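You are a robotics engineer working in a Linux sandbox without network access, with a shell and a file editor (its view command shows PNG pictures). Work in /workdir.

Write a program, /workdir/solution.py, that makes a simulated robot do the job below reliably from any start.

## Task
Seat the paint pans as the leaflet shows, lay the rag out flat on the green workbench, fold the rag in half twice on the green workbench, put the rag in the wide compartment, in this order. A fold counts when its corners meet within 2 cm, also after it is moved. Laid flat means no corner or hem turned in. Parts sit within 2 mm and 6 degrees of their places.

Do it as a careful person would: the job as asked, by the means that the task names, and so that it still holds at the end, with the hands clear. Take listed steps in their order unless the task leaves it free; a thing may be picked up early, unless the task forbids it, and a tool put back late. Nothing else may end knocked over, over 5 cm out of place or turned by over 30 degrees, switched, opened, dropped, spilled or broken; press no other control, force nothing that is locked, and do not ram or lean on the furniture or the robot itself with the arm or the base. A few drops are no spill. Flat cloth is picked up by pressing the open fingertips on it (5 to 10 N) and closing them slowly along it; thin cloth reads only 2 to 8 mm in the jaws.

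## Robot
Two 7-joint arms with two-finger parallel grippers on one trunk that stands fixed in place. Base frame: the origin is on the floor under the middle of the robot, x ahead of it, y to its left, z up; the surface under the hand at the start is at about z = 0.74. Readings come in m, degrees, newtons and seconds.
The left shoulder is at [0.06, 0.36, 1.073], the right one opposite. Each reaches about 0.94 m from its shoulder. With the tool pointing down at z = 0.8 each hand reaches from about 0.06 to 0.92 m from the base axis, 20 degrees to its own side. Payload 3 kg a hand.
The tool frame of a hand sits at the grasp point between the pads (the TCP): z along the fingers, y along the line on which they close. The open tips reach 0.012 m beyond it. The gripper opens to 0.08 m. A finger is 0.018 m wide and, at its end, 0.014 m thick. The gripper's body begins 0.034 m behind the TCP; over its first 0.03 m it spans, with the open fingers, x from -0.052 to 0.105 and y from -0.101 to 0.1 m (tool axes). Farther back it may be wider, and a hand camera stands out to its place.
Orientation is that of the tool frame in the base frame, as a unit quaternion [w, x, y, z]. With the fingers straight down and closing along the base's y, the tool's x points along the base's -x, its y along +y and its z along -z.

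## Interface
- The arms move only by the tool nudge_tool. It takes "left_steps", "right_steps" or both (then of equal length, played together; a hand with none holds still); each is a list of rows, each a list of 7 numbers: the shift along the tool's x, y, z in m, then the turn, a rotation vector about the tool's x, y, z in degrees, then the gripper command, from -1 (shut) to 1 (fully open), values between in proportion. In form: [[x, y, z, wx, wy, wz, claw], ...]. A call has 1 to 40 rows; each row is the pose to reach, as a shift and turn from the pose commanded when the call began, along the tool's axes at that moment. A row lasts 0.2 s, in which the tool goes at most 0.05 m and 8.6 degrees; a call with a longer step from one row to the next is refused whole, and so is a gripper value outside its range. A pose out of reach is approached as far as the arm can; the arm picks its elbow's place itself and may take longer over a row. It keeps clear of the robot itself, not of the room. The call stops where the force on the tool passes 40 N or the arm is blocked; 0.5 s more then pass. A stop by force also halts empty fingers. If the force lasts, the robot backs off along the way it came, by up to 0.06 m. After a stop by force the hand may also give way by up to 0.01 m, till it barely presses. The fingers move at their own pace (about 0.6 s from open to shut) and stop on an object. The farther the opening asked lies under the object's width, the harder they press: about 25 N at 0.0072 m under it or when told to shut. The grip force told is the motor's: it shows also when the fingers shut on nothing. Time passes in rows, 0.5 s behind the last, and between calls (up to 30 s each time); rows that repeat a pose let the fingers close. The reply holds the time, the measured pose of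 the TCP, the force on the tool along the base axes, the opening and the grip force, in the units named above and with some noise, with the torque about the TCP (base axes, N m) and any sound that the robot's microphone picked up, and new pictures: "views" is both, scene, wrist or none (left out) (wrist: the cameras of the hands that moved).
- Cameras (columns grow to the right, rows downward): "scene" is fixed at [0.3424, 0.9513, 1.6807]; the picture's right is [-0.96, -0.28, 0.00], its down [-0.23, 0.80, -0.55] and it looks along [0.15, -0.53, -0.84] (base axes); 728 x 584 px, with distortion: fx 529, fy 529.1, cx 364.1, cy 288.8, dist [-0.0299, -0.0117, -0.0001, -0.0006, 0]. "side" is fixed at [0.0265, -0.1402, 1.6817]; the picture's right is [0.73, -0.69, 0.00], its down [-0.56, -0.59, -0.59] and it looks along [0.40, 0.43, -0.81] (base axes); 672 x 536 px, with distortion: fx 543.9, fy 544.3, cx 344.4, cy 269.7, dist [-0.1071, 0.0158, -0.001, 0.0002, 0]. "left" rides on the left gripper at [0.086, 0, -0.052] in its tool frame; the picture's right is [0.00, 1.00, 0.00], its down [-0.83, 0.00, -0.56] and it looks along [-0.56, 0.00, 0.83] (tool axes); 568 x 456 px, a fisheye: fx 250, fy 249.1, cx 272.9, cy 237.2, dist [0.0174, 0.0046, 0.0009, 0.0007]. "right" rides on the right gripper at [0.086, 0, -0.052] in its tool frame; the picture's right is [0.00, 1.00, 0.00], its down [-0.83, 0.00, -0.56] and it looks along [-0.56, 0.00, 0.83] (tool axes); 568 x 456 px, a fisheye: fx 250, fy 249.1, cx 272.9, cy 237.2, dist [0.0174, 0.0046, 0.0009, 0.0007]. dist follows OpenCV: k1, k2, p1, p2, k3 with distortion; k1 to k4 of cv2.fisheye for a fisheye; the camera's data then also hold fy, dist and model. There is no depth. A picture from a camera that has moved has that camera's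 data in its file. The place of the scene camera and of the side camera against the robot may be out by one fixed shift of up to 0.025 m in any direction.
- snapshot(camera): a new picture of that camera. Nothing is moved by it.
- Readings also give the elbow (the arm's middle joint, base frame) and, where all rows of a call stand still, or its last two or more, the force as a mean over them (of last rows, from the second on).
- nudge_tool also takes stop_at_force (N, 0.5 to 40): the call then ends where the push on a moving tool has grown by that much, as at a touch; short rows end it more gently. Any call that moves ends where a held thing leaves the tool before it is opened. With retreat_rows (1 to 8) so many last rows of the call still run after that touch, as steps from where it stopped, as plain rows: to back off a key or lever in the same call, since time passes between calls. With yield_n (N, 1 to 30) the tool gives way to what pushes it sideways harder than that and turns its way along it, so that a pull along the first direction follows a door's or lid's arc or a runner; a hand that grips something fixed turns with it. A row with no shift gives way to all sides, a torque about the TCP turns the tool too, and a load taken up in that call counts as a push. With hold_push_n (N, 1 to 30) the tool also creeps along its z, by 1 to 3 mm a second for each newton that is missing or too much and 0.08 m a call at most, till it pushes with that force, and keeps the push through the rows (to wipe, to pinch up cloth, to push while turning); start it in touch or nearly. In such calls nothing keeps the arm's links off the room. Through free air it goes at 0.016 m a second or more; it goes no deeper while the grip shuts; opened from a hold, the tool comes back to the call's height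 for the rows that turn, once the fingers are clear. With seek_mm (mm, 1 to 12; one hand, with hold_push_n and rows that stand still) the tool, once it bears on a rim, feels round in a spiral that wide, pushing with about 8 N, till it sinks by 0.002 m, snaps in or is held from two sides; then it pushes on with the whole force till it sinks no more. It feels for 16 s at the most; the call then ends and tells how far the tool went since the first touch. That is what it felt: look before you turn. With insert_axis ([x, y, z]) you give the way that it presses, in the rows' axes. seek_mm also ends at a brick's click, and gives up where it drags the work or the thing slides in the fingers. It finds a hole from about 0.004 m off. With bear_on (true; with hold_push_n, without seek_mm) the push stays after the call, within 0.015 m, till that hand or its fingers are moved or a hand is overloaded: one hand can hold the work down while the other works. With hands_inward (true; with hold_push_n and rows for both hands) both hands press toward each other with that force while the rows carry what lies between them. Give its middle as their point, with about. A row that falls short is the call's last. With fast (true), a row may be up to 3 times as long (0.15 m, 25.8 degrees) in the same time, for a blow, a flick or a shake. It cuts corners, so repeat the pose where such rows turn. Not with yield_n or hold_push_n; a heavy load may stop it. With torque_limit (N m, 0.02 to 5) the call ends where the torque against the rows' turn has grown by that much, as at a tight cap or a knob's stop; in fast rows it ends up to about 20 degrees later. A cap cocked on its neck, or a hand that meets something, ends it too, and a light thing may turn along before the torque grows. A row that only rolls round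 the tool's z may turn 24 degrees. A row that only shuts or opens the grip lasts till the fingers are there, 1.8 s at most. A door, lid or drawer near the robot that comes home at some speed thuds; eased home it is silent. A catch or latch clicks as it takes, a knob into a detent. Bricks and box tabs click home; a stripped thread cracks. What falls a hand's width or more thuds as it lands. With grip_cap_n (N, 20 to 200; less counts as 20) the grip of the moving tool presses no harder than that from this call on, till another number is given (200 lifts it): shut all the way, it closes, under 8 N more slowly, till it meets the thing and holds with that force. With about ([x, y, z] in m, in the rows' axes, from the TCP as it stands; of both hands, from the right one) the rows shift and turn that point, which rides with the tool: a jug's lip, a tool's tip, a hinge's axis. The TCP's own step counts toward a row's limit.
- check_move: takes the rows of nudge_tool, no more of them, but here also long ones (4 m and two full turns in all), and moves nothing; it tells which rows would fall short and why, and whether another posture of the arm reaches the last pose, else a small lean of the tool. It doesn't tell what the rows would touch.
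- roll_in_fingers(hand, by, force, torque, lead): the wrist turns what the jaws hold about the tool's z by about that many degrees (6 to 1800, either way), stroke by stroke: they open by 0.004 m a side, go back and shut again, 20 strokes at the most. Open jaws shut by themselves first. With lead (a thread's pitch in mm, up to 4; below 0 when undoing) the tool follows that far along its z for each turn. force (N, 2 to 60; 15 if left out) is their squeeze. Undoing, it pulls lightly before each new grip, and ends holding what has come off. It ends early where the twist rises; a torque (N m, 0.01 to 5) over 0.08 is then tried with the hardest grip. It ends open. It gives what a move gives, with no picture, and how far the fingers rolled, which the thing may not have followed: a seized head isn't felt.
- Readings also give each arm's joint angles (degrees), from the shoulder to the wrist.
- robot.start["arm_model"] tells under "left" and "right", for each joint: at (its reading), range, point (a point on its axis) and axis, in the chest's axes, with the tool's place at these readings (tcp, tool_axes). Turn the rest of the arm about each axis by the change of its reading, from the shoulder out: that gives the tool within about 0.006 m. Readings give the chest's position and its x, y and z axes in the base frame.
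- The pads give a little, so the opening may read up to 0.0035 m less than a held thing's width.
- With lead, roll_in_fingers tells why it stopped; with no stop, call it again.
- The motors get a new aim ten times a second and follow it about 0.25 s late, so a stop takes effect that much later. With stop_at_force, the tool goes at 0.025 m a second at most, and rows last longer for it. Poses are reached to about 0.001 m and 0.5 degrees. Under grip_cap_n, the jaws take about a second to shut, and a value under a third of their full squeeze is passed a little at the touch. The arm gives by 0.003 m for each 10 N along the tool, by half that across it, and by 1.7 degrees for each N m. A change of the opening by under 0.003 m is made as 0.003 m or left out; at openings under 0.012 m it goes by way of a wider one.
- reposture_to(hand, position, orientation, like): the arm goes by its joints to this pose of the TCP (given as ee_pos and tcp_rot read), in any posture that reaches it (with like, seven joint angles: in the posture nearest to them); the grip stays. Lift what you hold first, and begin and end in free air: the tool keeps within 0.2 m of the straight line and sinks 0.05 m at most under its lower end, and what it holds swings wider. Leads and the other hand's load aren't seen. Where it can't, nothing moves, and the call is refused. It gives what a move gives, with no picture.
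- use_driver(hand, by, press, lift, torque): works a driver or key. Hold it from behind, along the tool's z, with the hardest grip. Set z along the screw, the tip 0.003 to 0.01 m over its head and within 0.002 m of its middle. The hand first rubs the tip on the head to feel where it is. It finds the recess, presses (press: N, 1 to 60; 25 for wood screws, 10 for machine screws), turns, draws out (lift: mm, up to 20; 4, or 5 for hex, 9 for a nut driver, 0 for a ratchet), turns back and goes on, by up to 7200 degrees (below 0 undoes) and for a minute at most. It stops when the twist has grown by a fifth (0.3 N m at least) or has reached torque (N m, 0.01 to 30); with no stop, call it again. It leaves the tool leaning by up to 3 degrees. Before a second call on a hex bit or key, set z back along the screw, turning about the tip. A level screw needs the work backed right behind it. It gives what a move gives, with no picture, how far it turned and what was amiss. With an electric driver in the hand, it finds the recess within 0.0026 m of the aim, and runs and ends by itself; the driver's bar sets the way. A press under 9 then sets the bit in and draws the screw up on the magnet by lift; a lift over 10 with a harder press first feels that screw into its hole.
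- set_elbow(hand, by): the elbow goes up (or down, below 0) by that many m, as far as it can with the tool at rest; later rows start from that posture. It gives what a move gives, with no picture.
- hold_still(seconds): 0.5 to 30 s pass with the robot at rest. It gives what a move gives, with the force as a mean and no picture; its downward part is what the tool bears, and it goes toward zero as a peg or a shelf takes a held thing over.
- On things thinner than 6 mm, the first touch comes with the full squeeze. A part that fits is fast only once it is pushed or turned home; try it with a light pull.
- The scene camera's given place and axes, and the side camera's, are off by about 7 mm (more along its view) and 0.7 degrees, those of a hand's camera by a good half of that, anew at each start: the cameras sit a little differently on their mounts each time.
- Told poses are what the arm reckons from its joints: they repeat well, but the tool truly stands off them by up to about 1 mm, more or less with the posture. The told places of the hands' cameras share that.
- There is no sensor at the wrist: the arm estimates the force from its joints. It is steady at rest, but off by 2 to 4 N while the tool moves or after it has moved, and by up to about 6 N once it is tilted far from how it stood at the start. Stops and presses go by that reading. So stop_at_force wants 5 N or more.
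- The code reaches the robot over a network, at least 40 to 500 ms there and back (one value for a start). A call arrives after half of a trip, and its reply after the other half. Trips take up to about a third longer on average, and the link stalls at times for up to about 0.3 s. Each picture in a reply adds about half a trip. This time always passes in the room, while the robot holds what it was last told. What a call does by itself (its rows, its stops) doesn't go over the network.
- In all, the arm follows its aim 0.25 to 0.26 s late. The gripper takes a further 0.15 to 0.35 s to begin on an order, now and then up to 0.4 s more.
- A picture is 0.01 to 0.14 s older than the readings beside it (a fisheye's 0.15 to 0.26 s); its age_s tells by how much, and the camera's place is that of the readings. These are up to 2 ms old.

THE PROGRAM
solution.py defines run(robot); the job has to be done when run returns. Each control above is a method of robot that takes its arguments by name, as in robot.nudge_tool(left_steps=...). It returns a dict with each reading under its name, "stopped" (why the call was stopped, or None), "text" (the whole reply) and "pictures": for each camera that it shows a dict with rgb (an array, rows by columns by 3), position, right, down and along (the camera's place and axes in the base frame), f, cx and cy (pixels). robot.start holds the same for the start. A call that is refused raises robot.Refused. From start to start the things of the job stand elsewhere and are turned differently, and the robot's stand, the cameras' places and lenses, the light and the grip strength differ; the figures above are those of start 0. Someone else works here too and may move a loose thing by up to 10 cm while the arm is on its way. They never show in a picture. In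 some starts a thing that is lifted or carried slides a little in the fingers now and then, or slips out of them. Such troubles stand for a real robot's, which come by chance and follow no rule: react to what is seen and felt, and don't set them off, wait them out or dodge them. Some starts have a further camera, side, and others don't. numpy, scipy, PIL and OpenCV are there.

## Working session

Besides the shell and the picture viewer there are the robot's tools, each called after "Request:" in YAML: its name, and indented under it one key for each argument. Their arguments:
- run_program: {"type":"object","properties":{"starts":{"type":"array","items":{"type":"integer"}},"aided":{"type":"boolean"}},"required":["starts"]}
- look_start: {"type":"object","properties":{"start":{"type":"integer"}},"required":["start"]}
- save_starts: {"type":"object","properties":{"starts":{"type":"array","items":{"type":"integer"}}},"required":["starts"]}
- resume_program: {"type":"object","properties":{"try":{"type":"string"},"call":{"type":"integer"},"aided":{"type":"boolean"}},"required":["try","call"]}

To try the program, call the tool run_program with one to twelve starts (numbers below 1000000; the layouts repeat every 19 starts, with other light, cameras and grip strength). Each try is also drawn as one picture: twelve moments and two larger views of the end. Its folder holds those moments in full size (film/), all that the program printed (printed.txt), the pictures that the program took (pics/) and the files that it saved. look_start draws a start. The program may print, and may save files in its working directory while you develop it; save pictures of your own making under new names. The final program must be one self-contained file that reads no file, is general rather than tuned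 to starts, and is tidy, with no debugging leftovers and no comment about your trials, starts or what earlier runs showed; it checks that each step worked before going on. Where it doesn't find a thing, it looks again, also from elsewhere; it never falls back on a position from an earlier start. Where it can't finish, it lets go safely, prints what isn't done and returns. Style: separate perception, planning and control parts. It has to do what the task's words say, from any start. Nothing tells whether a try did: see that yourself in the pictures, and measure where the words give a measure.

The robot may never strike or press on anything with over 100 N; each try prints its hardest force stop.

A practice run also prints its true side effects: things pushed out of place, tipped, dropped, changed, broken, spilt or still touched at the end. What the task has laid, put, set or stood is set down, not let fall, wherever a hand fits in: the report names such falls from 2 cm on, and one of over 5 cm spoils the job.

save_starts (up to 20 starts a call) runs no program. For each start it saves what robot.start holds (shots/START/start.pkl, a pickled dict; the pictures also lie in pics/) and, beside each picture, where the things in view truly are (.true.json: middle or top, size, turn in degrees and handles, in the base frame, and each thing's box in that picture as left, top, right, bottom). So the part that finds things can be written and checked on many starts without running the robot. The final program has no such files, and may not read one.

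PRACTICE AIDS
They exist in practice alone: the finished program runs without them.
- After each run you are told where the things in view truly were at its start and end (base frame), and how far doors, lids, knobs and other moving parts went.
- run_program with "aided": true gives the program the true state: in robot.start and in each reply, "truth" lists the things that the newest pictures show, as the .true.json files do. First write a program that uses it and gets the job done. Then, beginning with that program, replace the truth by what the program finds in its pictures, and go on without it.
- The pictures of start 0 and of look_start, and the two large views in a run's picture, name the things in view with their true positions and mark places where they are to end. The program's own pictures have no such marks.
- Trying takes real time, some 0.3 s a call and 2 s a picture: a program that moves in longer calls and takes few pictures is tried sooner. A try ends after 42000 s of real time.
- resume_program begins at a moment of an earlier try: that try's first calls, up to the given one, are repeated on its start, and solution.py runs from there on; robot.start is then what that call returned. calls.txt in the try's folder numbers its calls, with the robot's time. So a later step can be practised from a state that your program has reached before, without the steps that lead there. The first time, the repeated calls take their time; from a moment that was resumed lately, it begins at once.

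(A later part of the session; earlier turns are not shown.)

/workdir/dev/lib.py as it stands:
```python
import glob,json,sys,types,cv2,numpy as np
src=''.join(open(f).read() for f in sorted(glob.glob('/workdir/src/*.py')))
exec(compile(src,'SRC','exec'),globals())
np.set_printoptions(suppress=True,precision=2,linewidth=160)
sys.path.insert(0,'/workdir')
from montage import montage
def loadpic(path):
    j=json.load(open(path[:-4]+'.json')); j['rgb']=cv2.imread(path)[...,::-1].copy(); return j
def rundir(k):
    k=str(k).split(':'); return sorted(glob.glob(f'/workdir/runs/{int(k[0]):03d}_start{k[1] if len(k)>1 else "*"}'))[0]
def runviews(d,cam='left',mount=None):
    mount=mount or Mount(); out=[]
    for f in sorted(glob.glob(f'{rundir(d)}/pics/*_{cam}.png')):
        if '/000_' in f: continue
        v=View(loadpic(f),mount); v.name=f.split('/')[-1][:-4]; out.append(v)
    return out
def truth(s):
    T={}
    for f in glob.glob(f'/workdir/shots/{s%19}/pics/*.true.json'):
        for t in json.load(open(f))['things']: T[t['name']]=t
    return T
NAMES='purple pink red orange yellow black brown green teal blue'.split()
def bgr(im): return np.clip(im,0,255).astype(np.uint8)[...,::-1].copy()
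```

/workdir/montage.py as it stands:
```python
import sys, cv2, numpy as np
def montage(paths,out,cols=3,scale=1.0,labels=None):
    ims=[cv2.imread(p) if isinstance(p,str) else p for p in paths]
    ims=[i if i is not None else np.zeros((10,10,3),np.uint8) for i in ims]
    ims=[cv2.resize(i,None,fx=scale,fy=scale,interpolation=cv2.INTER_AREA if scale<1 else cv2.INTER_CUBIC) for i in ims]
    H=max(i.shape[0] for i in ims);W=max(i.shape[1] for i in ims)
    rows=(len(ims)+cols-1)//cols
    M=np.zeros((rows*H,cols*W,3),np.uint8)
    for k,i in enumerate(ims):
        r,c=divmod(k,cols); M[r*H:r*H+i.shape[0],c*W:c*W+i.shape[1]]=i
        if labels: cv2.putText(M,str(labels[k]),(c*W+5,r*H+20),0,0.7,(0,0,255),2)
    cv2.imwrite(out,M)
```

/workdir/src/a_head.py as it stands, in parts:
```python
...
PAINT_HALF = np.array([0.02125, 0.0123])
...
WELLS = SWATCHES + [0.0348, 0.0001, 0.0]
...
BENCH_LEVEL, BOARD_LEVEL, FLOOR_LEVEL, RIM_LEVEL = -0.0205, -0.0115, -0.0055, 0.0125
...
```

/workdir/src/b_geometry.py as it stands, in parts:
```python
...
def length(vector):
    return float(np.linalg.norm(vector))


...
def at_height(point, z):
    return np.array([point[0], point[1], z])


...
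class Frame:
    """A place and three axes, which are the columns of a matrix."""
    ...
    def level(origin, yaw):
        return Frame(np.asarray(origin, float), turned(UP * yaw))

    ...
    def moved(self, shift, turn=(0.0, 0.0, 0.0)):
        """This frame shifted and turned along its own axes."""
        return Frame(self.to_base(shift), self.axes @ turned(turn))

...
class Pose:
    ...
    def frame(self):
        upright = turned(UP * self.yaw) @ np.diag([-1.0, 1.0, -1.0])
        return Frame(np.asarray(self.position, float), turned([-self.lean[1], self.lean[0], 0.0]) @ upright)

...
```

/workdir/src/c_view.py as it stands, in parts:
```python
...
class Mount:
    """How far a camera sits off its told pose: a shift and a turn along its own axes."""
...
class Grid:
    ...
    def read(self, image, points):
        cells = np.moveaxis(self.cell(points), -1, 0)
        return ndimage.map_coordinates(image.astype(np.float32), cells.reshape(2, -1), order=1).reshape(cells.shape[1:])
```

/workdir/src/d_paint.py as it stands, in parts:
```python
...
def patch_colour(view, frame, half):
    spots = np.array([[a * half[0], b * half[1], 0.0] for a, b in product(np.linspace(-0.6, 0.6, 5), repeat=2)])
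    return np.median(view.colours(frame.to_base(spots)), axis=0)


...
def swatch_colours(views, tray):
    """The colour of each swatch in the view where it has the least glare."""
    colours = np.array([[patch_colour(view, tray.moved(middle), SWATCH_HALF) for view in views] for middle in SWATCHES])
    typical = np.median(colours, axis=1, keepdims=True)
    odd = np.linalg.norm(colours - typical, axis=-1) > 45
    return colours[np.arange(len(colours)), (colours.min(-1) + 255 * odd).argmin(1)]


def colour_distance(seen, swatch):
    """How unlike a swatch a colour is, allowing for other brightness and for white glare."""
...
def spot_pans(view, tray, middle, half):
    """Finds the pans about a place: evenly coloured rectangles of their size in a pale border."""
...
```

```bash
cd /workdir; grep -v "^\[[0-9]*\]   seated.*True" runs/024_start8/log.txt | cut -c1-190 | head -70
```

```text
[11] tray [497.46 381.02 761.49] 0.21 [ 4.35 -2.13 -1.25 -0.13 -0.38 -0.23]
[15] UNWIND left [-3.7, -5.5, 1.0, 152.2, 0.4, 33.3, -3.1]
[19] survey () [0, 1, 2, 3, 4, 5, 6, 7, 8, 9]
[31] pick purple None   t 69.6
[31]   MISS purple 0.0381
[37] survey (0,) [0, 1, 2, 3, 4, 5, 6, 7, 8, 9]
[49] pick purple None   t 109.9
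[49]   MISS purple 0.0381
[55] survey (0,) [0, 1, 2, 3, 4, 5, 6, 7, 8, 9]
[57] UNWIND left [-3.4, -5.5, 0.7, 152.0, 0.3, 33.6, -62.9]
[59] pick purple [257 645 767] yaw -72 lean [-18.   4.] w46 d True room 2.2 [-0.13  1.6  -0.49] tilt 16 t 130.2
[64] UNWIND left [84.8, 41.6, -119.1, 168.3, 74.3, 52.2, -168.2]
[69]   lower True [[-0.1, -0.1, 0.2], [0.0, 0.5, -0.1]] n 2 held-true (array([-0.19,  0.36,  0.  ]), [0.028, 0.046, 0.014], None)
[75] pick pink [300 335 768] yaw 2 lean [25.  1.] w46 d False room 3.6 [0.09 0.36 0.67] tilt 0 t 157.1
[86] pick pink [513 593 773] yaw -89 lean [-0.  0.] w46 d True room 5.0 [1.15 1.34 0.46] tilt 0 t 176.0
[97]   lower True [[-0.1, -0.1, 0.3], [-0.2, 0.3, 0.0]] n 4 held-true (array([0.54, 1.42, 0.96]), [0.028, 0.046, 0.014], None)
[103] pick red [360 416 768] yaw 0 lean [10.  0.] w46 d True room 3.4 [-0.15  0.38  0.31] tilt 0 t 202.3
[114]   lower True [[0.1, -0.7, -0.4], [-0.2, 0.1, -0.0]] n 4 held-true (array([-0.07, -0.03, -0.08]), [0.028, 0.046, 0.014], None)
[120] pick orange [297 499 768] yaw 3 lean [10.  1.] w46 d True room 4.4 [-0.19  0.47  0.23] tilt 0 t 229.2
[131]   lower True [[0.3, 0.5, -0.2], [-0.5, 0.1, -0.0]] n 4 held-true (array([ 0.32,  0.52, -0.27]), [0.028, 0.046, 0.014], None)
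[137] pick yellow [361 609 769] yaw -94 lean [0. 0.] w46 d True room 2.8 [ 1.07  1.18 -0.  ] tilt 0 t 254.9
[148]   lower True [[0.5, 0.2, 0.2], [0.4, 0.5, 0.0]] n 4 held-true (array([ 0.15,  1.14, -0.  ]), [0.028, 0.046, 0.014], None)
[154] pick black [292 705 767] yaw 54 lean [-0. -0.] w46 d True room 2.9 [ 0.04 -0.53  0.36] tilt 0 t 282.6
[165]   lower True [[0.5, -0.4, 0.1], [-0.2, -0.1, -0.5]] n 4 held-true (array([0.43, 0.58, 0.86]), [0.028, 0.046, 0.014], None)
[171] pick brown [273 571 768] yaw -100 lean [ 2. 10.] w46 d True room 4.2 [0.96 1.53 0.1 ] tilt 0 t 310.2
[175]    stopped: stopped in row 3 (left hand): the held thing left the tool; the commanded pose is now the measured one
[176]   LOST 0.0
[180]   seated brown False None box [ 0.01  0.05 -0.32]
[184] pick brown [481 356 777] yaw -89 lean [-0.  0.] w46 d True room 4.2 [ 226.45 -206.93   10.89] tilt 0 t 333.5
[189]   MISS brown 0.0557
[191] pick brown [482 356 776] yaw -92 lean [0. 0.] w46 d True room 2.3 [ 227.05 -207.41   11.09] tilt 6 t 343.9
[196]   MISS brown 0.0557
[198] pick brown [482 357 776] yaw -90 lean [-0.  0.] w46 d True room 2.6 [ 227.33 -205.85   11.74] tilt 0 t 354.2
[203]   MISS brown 0.056
[205] pick brown [482 357 775] yaw -89 lean [-0.  0.] w46 d True room 2.2 [ 226.84 -206.3    11.37] tilt 0 t 364.3
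[210]   MISS brown 0.056
[212] pick brown [482 356 776] yaw -89 lean [-0.  0.] w46 d True room 2.4 [ 226.8  -207.18   11.18] tilt 6 t 374.5
[217]   MISS brown 0.0557
[219] pick brown [482 356 776] yaw -89 lean [ 0. -0.] w46 d True room 2.5 [ 226.64 -206.84   11.34] tilt 6 t 384.6
[224]   MISS brown 0.0557
[226] pick green [278 419 769] yaw -14 lean [24. -6.] w28 d False room 4.7 [0.08 0.79 1.79] tilt 0 t 397.5
[237] pick green [511 592 773] yaw 0 lean [-0. -0.] w46 d True room 5.0 [-1.04  0.88  0.45] tilt 0 t 417.1
[246]   lower True [[0.0, 0.2, -0.5], [-0.2, 0.2, -0.2]] n 2 held-true (array([-0.35,  0.96,  0.75]), [0.028, 0.046, 0.014], None)
[252] pick teal [361 488 767] yaw -73 lean [-3. 10.] w46 d True room 2.4 [ 0.33  1.5  -0.14] tilt 0 t 441.0
[263]   lower True [[0.2, -0.2, -0.5], [-0.2, 0.2, -0.4]] n 4 held-true (array([ 0.61,  0.54, -0.4 ]), [0.028, 0.046, 0.014], None)
[269] pick blue [360 334 768] yaw 3 lean [10.  1.] w46 d True room 4.6 [-0.1   0.29  0.5 ] tilt 0 t 466.5
[280]   lower True [[0.4, -0.8, -0.5], [0.1, 0.1, -0.2]] n 4 held-true (array([0.45, 0.48, 0.3 ]), [0.028, 0.046, 0.014], None)
[286]   seated purple False None box [ 0.14 -0.   -0.17]
[286]   seated brown False None box [ 0.14 -0.   -0.17]
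[288]   seated black False None box [ 0.25 -0.56  0.14]
[288]   seated brown False None box [ 0.25 -0.56  0.14]
[288]   seated blue False [ 2.5  -0.5   0.85] tilt 0.4 box [ 0.25 -0.56  0.14]
[290] pick brown [481 357 776] yaw -89 lean [-0.  0.] w46 d True room 2.1 [ 226.48 -206.06   11.73] tilt 0 t 498.4
[295]   MISS brown 0.0563
[297] pick brown [482 356 778] yaw -90 lean [0. 0.] w46 d True room 3.9 [ 226.73 -206.68   11.03] tilt 0 t 507.9
[302]   MISS brown 0.056
[304] pick brown [482 356 778] yaw -91 lean [0. 0.] w46 d True room 4.2 [ 226.78 -206.56   11.33] tilt 0 t 518.2
[309]   MISS brown 0.0557
[311] pick brown [482 357 776] yaw -90 lean [-0.  0.] w46 d True room 2.7 [ 227.03 -205.88   12.3 ] tilt 0 t 528.4
[316]   MISS brown 0.0557
[318] pick brown [482 357 776] yaw -90 lean [0. 0.] w46 d True room 2.0 [ 226.86 -206.28   11.6 ] tilt 0 t 539.0
[323]   MISS brown 0.056
[325] pick brown [482 357 776] yaw -89 lean [-0.  0.] w46 d True room 2.1 [ 227.09 -206.11   11.71] tilt 0 t 548.9
[330]   MISS brown 0.056
[332] pick brown [482 356 778] yaw -89 lean [-0.  0.] w46 d True room 4.0 [ 226.69 -206.69   11.09] tilt 0 t 558.8
[337]   MISS brown 0.0557
[339]   seated purple False None box [ 0.01  0.   -0.16]
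[339]   seated brown False None box [ 0.01  0.   -0.16]
[341]   seated black False None box [ 0.07 -0.36  0.44]
[341]   seated brown False None box [ 0.07 -0.36  0.44]
```

```bash
cd /workdir; grep -v "^\[[0-9]*\] pick" runs/024_start3/log.txt | cut -c1-220 | head -50
```

```text
[11] tray [497.54 430.51 760.19] -0.25 [-1.83  1.77 -3.93 -0.25 -0.34  0.28]
[17] survey () [0, 1, 2, 3, 4, 5, 6, 7, 8, 9]
[28]   lower True [[0.1, 0.2, -0.0], [0.5, -0.1, 0.2]] n 2 held-true (array([ 0.36, -0.72, -0.22]), [0.028, 0.046, 0.014], None)
[32]   seated purple True [0.27 0.26 0.28] tilt 1.4 box [ 1.56 -0.4  -0.13]
[55]    stopped: stopped in row 3 (left hand): the force on the tool changed by as much as was asked; the commanded pose now li
[56]    SEEK ['the left tool went since the first touch: [0.0008, 0.0024, 0.0]']
[57]   lower True [[0.3, 1.2, 2.7], [0.0, -0.1, -1.0]] n 4 held-true (array([ 0.51,  1.04, -0.49]), [0.028, 0.046, 0.014], None)
[61]   seated pink True [0.2  0.21 0.49] tilt 1.2 box [2.18 1.8  0.04]
[74]   lower True [[0.2, 0.0, -0.2], [0.1, 0.0, 0.2]] n 4 held-true (array([-0.22, -0.02, -0.66]), [0.028, 0.046, 0.014], None)
[78]   seated red True [0.74 0.17 0.33] tilt 1.6 box [2.03 1.45 0.12]
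[102]   lower True [[-0.7, -0.3, -0.7], [0.1, 0.3, -0.3]] n 4 held-true (array([-0.08, -0.18, -0.57]), [0.028, 0.046, 0.014], None)
[106]   seated orange True [0.59 0.85 0.31] tilt 1.1 box [2.3  1.64 0.13]
[119]    stopped: stopped in row 3 (left hand): the force on the tool changed by as much as was asked; the commanded pose now li
[120]    SEEK ['the left tool went since the first touch: [0.0036, 0.0013, -0.0007]']
[121]   lower False [[0.2, -0.1, 2.9], [0.1, -0.3, -1.0]] n 5 held-true (array([ 0.8 , -1.41,  3.97]), [0.028, 0.046, 0.014], None)
[129]    SEEK ['the left tool went since the first touch: [0.0007, -0.0035, -0.0005]']
[130]   lower True [[-0.0, 0.3, 2.0], [-0.8, 0.0, -0.9]] n 5 held-true (array([ 0.25, -1.05,  3.47]), [0.028, 0.046, 0.014], None)
[134]   seated yellow True [-0.3   0.17  0.1 ] tilt 3.3 box [5.4  1.82 0.06]
[156]   lower True [[-0.1, 0.2, 0.6], [-0.1, -0.7, -0.2]] n 2 held-true (array([-0.03, -0.23, -0.38]), [0.028, 0.046, 0.014], None)
[160]   seated black True [-0.11  0.34  0.02] tilt 0.3 box [ 5.47  1.77 -0.04]
[173]    stopped: stopped in row 2 (left hand): the force on the tool changed by as much as was asked; the commanded pose now li
[173]   lower True [[-0.1, 0.0, -0.4], [0.0, -0.4, 0.2]] n 4 held-true (array([ 0.47, -0.16,  0.83]), [0.028, 0.046, 0.014], None)
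[177]   seated brown True [0.63 0.29 0.25] tilt 2.3 box [ 5.36  1.37 -0.46]
[190]   lower True [[1.0, -0.6, -0.0], [-0.5, 0.0, -0.1]] n 4 held-true (array([-0.14,  0.01, -0.68]), [0.028, 0.046, 0.014], None)
[194]   seated green True [ 0.68  0.62 -0.04] tilt 1.5 box [ 5.47  1.3  -0.24]
[207]   lower True [[0.3, 0.1, -0.2], [0.4, -0.1, -0.1]] n 4 held-true (array([ 0.14, -0.81, -0.58]), [0.028, 0.046, 0.014], None)
[211]   seated teal True [0.66 1.03 0.17] tilt 2.3 box [ 5.3   1.45 -0.2 ]
[222]   lower True [[0.1, -0.1, 0.5], [0.4, 0.0, -0.0]] n 2 held-true (array([ 0.56, -0.71, -0.25]), [0.028, 0.046, 0.014], None)
[226]   seated blue True [ 0.48 -0.04  0.1 ] tilt 2.1 box [ 5.09  1.45 -0.32]
[228]   seated purple False None box [ 4.74  1.44 -0.75]
[230]   seated black False None box [ 5.15  2.2  -0.51]
[230]   seated brown False [2.6  0.77 1.35] tilt 0.3 box [ 5.15  2.2  -0.51]
[230]   seated teal False [2.59 0.02 1.33] tilt 1.0 box [ 5.15  2.2  -0.51]
[230] done [0, 1, 2, 3, 4, 5, 6, 7, 8, 9] 397.1 real 357
```

```bash
cd /workdir; for s in 9 18 2 14; do echo == $s; grep -E "SEEK|LOST|MISS|lower False|REFOUND|UNWIND|FAILED|None  |stopped|SOUND|done" runs/024_start$s/log.txt | cut -c1-150 | head -14; grep "lower" runs/024_start$s/log.txt | sed 's/.*array(\(\[[^]]*\]\)).*/\1/' | tr -d ' ' | tr '\n' ' '; echo; done; grep -n "left the tool" -B3 -A3 runs/024_start8/calls.txt | cut -c1-200; head -c 600 runs/024_start8/calls.txt
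```

```text
== 9
[15] UNWIND left [-21.5, -5.6, 6.3, 152.2, 0.9, 33.5, -15.6]
[28]    stopped: stopped in row 3 (left hand): the force on the tool changed by as much as was asked; the commanded pose now li
[43]    stopped: stopped in row 2 (left hand): the force on the tool changed by as much as was asked; the commanded pose now li
[44]    stopped: stopped in row 2 (left hand): it sank and bears again, or is held from two sides; the commanded pose is now th
[44]    SEEK ['the left tool went since the first touch: [-0.0001, 0.0015, -0.0053]']
[152]    stopped: stopped in row 3 (left hand): the force on the tool changed by as much as was asked; the commanded pose now li
[211] done [0, 1, 2, 3, 4, 5, 6, 7, 8, 9] 392.0 real 302
[-0.63,0.79,0.68] [-0.85,0.27,0.42] [-0.12,0.71,0.05] [-0.33,-0.35,-0.] [0.07,0.89,0.6] [-0.79,0.71,0.82] [-0.57,0.38,-0.35] [-0.55,0.95,0.73] [-0.24,0.18,0.72] [0.2,0.23,0.33] 
== 18
[15] UNWIND left [-19.3, -5.3, 4.0, 151.9, 0.2, 33.5, -15.0]
[192]    SEEK ['the left tool went since the first touch: [0.0004, 0.0038, 0.0]']
[216] done [0, 1, 2, 3, 4, 5, 6, 7, 8, 9] 354.1 real 304
[-0.09,-0.55,-0.96] [-0.12,0.86,-1.23] [0.16,-0.66,-1.71] [-0.13,-0.91,-1.5] [-0.35,-1.09,-1.2] [-0.26,-0.72,-1.72] [-0.06,0.03,-0.76] [-0.11,-0.2,-0.69] [-0.49,0.51,-0.62] [-0.18,-0.07,-0.92] 
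== 2
[17] UNWIND left [-9.1, -5.6, 0.6, 152.2, -0.2, 33.4, -8.1]
[54]    stopped: stopped in row 2 (left hand): the force on the tool changed by as much as was asked; the commanded pose now li
[227] done [0, 1, 2, 3, 4, 5, 6, 7, 8, 9] 406.8 real 318
[0.25,1.32,-1.21] [0.7,1.67,-0.02] [0.07,1.08,-0.4] [0.23,1.4,-0.04] [0.13,1.39,0.19] [0.19,1.01,-0.48] [0.1,1.74,-1.3] [0.67,1.37,1.17] [-0.38,1.48,-0.61] [0.36,0.82,0.13] 
== 14
[77]    stopped: stopped in row 2 (left hand): the force on the tool changed by as much as was asked; the commanded pose now li
[78]    SEEK ['the left tool went since the first touch: [0.0034, 0.0006, -0.0005]']
[79]   lower False [[0.0, 0.4, 1.6], [0.0, -0.5, -1.0]] n 5 held-true (array([ 1.09, -0.34,  3.98]), [0.028, 0.046, 0.014], None)
[123]    stopped: stopped in row 3 (left hand): the held thing left the tool; the commanded pose is now the measured one
[124]   LOST 0.0
[226] done [0, 1, 2, 3, 4, 5, 6, 7, 8, 9] 385.5 real 321
[0.81,-0.64,-0.56] [1.06,-0.71,-0.24] [0.66,-0.01,-0.1] [1.09,-0.34,3.98] [0.95,0.17,3.68] [0.95,0.58,0.14] [1.5,0.01,1.67] [0.6,0.65,2.51] [0.44,0.49,0.12] [0.68,0.99,-0.37] [1.18,0.41,-0.8] 
1 1.4 s nudge_tool
2 4.8 s nudge_tool
3 5.1 s snapshot
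4 11.3 s nudge_tool
5 11.5 s snapshot
6 15.5 s nudge_tool
7 15.8 s snapshot
8 20.1 s nudge_tool
9 20.4 s snapshot
10 22.9 s nudge_tool
11 23.2 s snapshot
12 28.0 s nudge_tool
13 28.3 s snapshot
14 30.5 s nudge_tool
15 35.3 s reposture_to
16 37.9 s nudge_tool
17 38.2 s snapshot
18 41.3 s nudge_tool
19 41.6 s snapshot
20 46.0 s nudge_tool
21 46.3 s snapshot
22 50.9 s nudge_tool
23 51.2 s snapshot
24 55.6 s nudge_tool
25 55.8 s snapshot
26 60.3 s nudge_tool
27 60.6 s snapshot
28 64.9 s nudge_tool
29 65.2 s snapshot
30 69.6 s nudge_tool
31 69.
```

View /workdir/runs/024_start3/film.png

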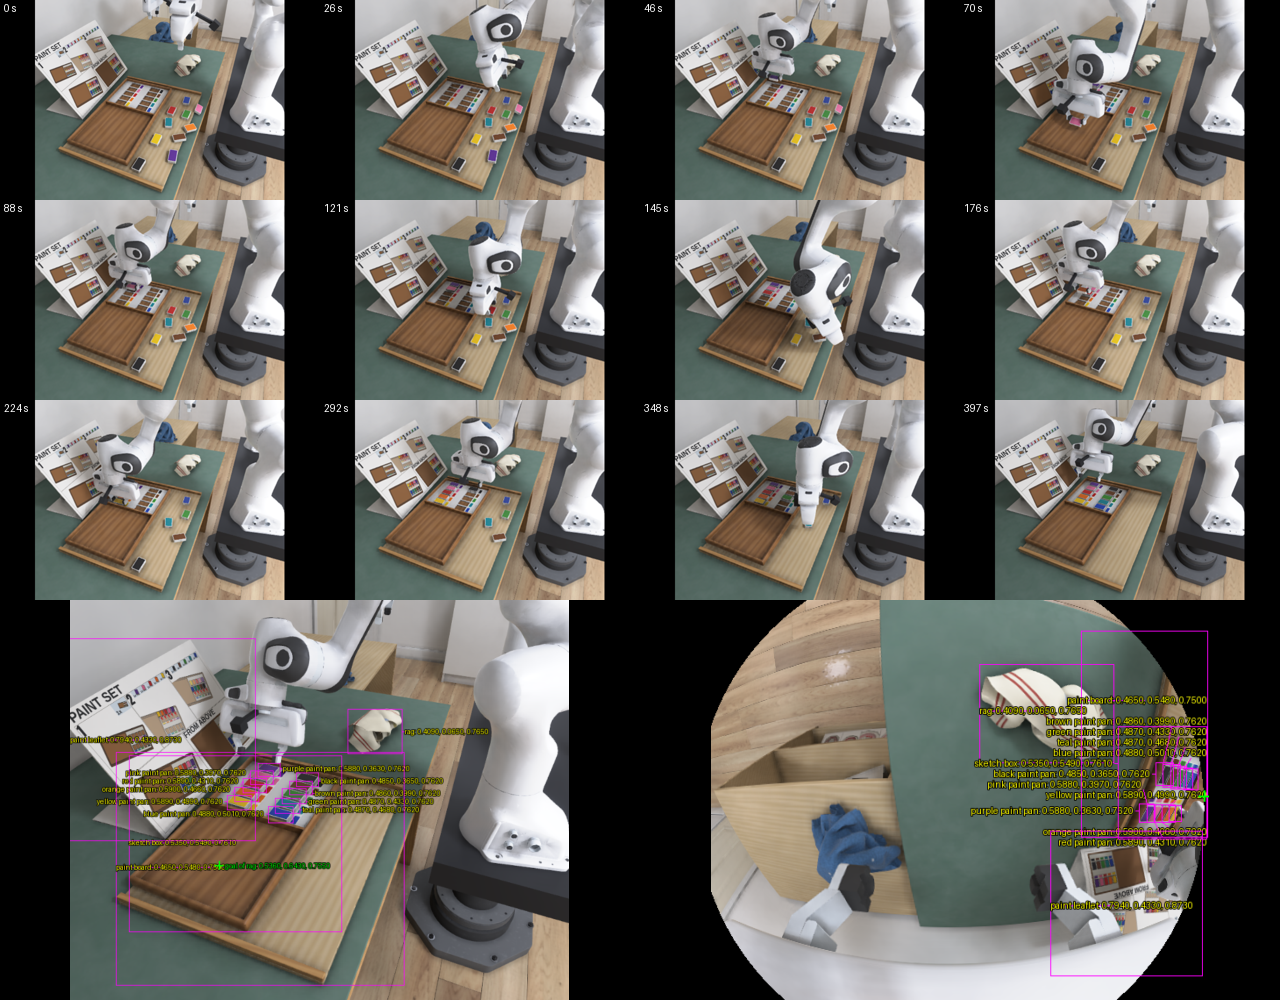

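```bash
cd /workdir; cat > /tmp/t.py <<'E'
exec(open('/workdir/dev/lib.py').read())
m=Mount(); m.error=np.array([4.35e-3,-2.13e-3,-1.25e-3,-.13,-.38,-.23])
V=runviews('24:8',mount=m)
tray=Frame.level([.49746,.38102,.76149],.21)
pal=swatch_colours(V[1:5],tray)
wood=np.median([patch_colour(v,tray.moved(at_height(w,FLOOR_LEVEL)),PAINT_HALF*.8) for v in V[1:5] for w in WELLS],0)
print(pal[6],wood)
for v in V[5:17]:
    ss=spot_pans(v,tray,np.array([.261,.642,.76]),.06)
    print(v.name,[(np.round(s.frame.origin*1e3),round(s.frame.yaw),round(s.frame.tilt),np.round(s.frame.axes[:2,2]*57)) for s in ss if length(s.frame.origin[:2]-[.261,.642])<.02])
for v in V[5::3]:
    ss=spot_pans(v,tray,np.array([.4,.45,.76]),.25)
    for s in ss:
        b,w=colour_distance(s.colour,pal[6]),colour_distance(s.colour,wood)
        if b<30: print(v.name,np.round(s.frame.origin*1e3),s.colour.round(),'brown %.0f wood %.0f'%(b,w))
E
python /tmp/t.py
```

```text
[79.07 48.91 33.22] [97.25 68.93 48.32]
017_left [(array([259., 642., 760.]), 20, 17, array([-16.,  -1.]))]
022_left [(array([259., 642., 761.]), 20, 17, array([-16.,  -0.]))]
025_left [(array([260., 642., 763.]), 20, 17, array([-17.,  -1.]))]
027_left [(array([259., 644., 760.]), 19, 17, array([-16.,   0.]))]
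030_left [(array([258., 642., 761.]), 20, 16, array([-16.,  -0.]))]
033_left [(array([259., 643., 760.]), -160, 17, array([-16.,   1.]))]
035_left [(array([258., 642., 760.]), 20, 16, array([-16.,   0.]))]
038_left [(array([259., 644., 760.]), -161, 17, array([-16.,   1.]))]
041_left [(array([258., 642., 761.]), 20, 17, array([-16.,  -0.]))]
043_left [(array([259., 641., 760.]), 20, 16, array([-16.,  -0.]))]
046_left [(array([259., 641., 761.]), 20, 17, array([-16.,  -0.]))]
049_left [(array([260., 642., 763.]), 20, 18, array([-17.,  -1.]))]
017_left [272. 566. 763.] [94. 58. 39.] brown 6 wood 6
043_left [272. 566. 763.] [79. 49. 32.] brown 1 wood 8
067_left [272. 566. 763.] [87. 54. 36.] brown 4 wood 7
127_left [583. 382. 781.] [103.  74.  54.] brown 10 wood 3
127_left [583. 443. 775.] [99. 71. 50.] brown 9 wood 2
127_left [583. 411. 782.] [105.  76.  55.] brown 10 wood 3
127_left [497. 439. 783.] [110.  87.  74.] brown 10 wood 7
127_left [498. 410. 784.] [117.  94.  80.] brown 12 wood 8
127_left [499. 382. 784.] [114.  93.  82.] brown 11 wood 8
127_left [498. 353. 784.] [91. 68. 55.] brown 6 wood 6
127_left [497. 324. 782.] [83. 60. 46.] brown 5 wood 7
146_left [583. 417. 781.] [107.  78.  59.] brown 11 wood 5
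146_left [583. 445. 781.] [105.  75.  55.] brown 10 wood 3
146_left [498. 445. 784.] [119.  95.  83.] brown 12 wood 9
146_left [498. 416. 783.] [120.  96.  81.] brown 13 wood 9
146_left [498. 388. 784.] [112.  88.  76.] brown 10 wood 8
146_left [497. 358. 782.] [87. 65. 49.] brown 6 wood 5
146_left [496. 328. 780.] [84. 61. 44.] brown 5 wood 6
165_left [498. 422. 784.] [105.  81.  66.] brown 9 wood 6
165_left [497. 363. 782.] [82. 60. 42.] brown 5 wood 6
165_left [497. 392. 783.] [97. 74. 59.] brown 8 wood 5
165_left [585. 451. 782.] [94. 69. 51.] brown 8 wood 3
165_left [498. 450. 784.] [109.  88.  76.] brown 10 wood 7
184_left [498. 455. 784.] [111.  87.  72.] brown 10 wood 7
184_left [497. 426. 782.] [108.  81.  63.] brown 11 wood 5
184_left [496. 396. 780.] [103.  75.  57.] brown 10 wood 4
203_left [481. 409. 775.] [105.  76.  54.] brown 11 wood 4
203_left [481. 377. 782.] [103.  75.  56.] brown 10 wood 3
203_left [481. 349. 780.] [92. 66. 48.] brown 7 wood 3
217_left [479. 386. 767.] [109.  79.  55.] brown 12 wood 5
217_left [479. 355. 767.] [85. 61. 42.] brown 6 wood 5
235_left [481. 448. 778.] [111.  80.  59.] brown 13 wood 5
235_left [482. 420. 776.] [120.  87.  63.] brown 15 wood 8
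235_left [482. 388. 772.] [108.  78.  57.] brown 11 wood 5
235_left [482. 357. 772.] [91. 66. 46.] brown 7 wood 3
235_left [482. 314. 769.] [70. 69. 73.] brown 20 wood 24
257_left [481. 420. 776.] [105.  77.  55.] brown 11 wood 4
257_left [481. 388. 771.] [99. 71. 51.] brown 9 wood 2
257_left [480. 448. 776.] [97. 70. 50.] brown 8 wood 1
257_left [482. 357. 771.] [79. 57. 39.] brown 5 wood 7
257_left [482. 314. 769.] [55. 54. 57.] brown 22 wood 28
283_left [480. 452. 775.] [108.  77.  55.] brown 12 wood 4
283_left [482. 421. 770.] [108.  78.  57.] brown 12 wood 4
283_left [482. 390. 770.] [87. 63. 46.] brown 6 wood 4
299_left [481. 455. 768.] [102.  72.  51.] brown 10 wood 2
299_left [481. 425. 769.] [83. 62. 44.] brown 6 wood 6
317_left [583. 417. 769.] [123.  63.  36.] brown 19 wood 22
317_left [482. 457. 772.] [77. 55. 40.] brown 5 wood 8
331_left [497. 355. 785.] [76. 57. 45.] brown 6 wood 10
348_left [482. 356. 771.] [87. 62. 43.] brown 6 wood 4
348_left [482. 314. 769.] [64. 63. 67.] brown 21 wood 25
370_left [482. 357. 772.] [87. 62. 43.] brown 6 wood 4
370_left [482. 314. 769.] [66. 66. 70.] brown 21 wood 25
403_left [482. 356. 772.] [89. 64. 45.] brown 7 wood 4
403_left [482. 314. 769.] [65. 65. 68.] brown 21 wood 25
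425_left [482. 314. 769.] [56. 55. 58.] brown 22 wood 27
425_left [481. 357. 771.] [77. 55. 38.] brown 5 wood 8
```

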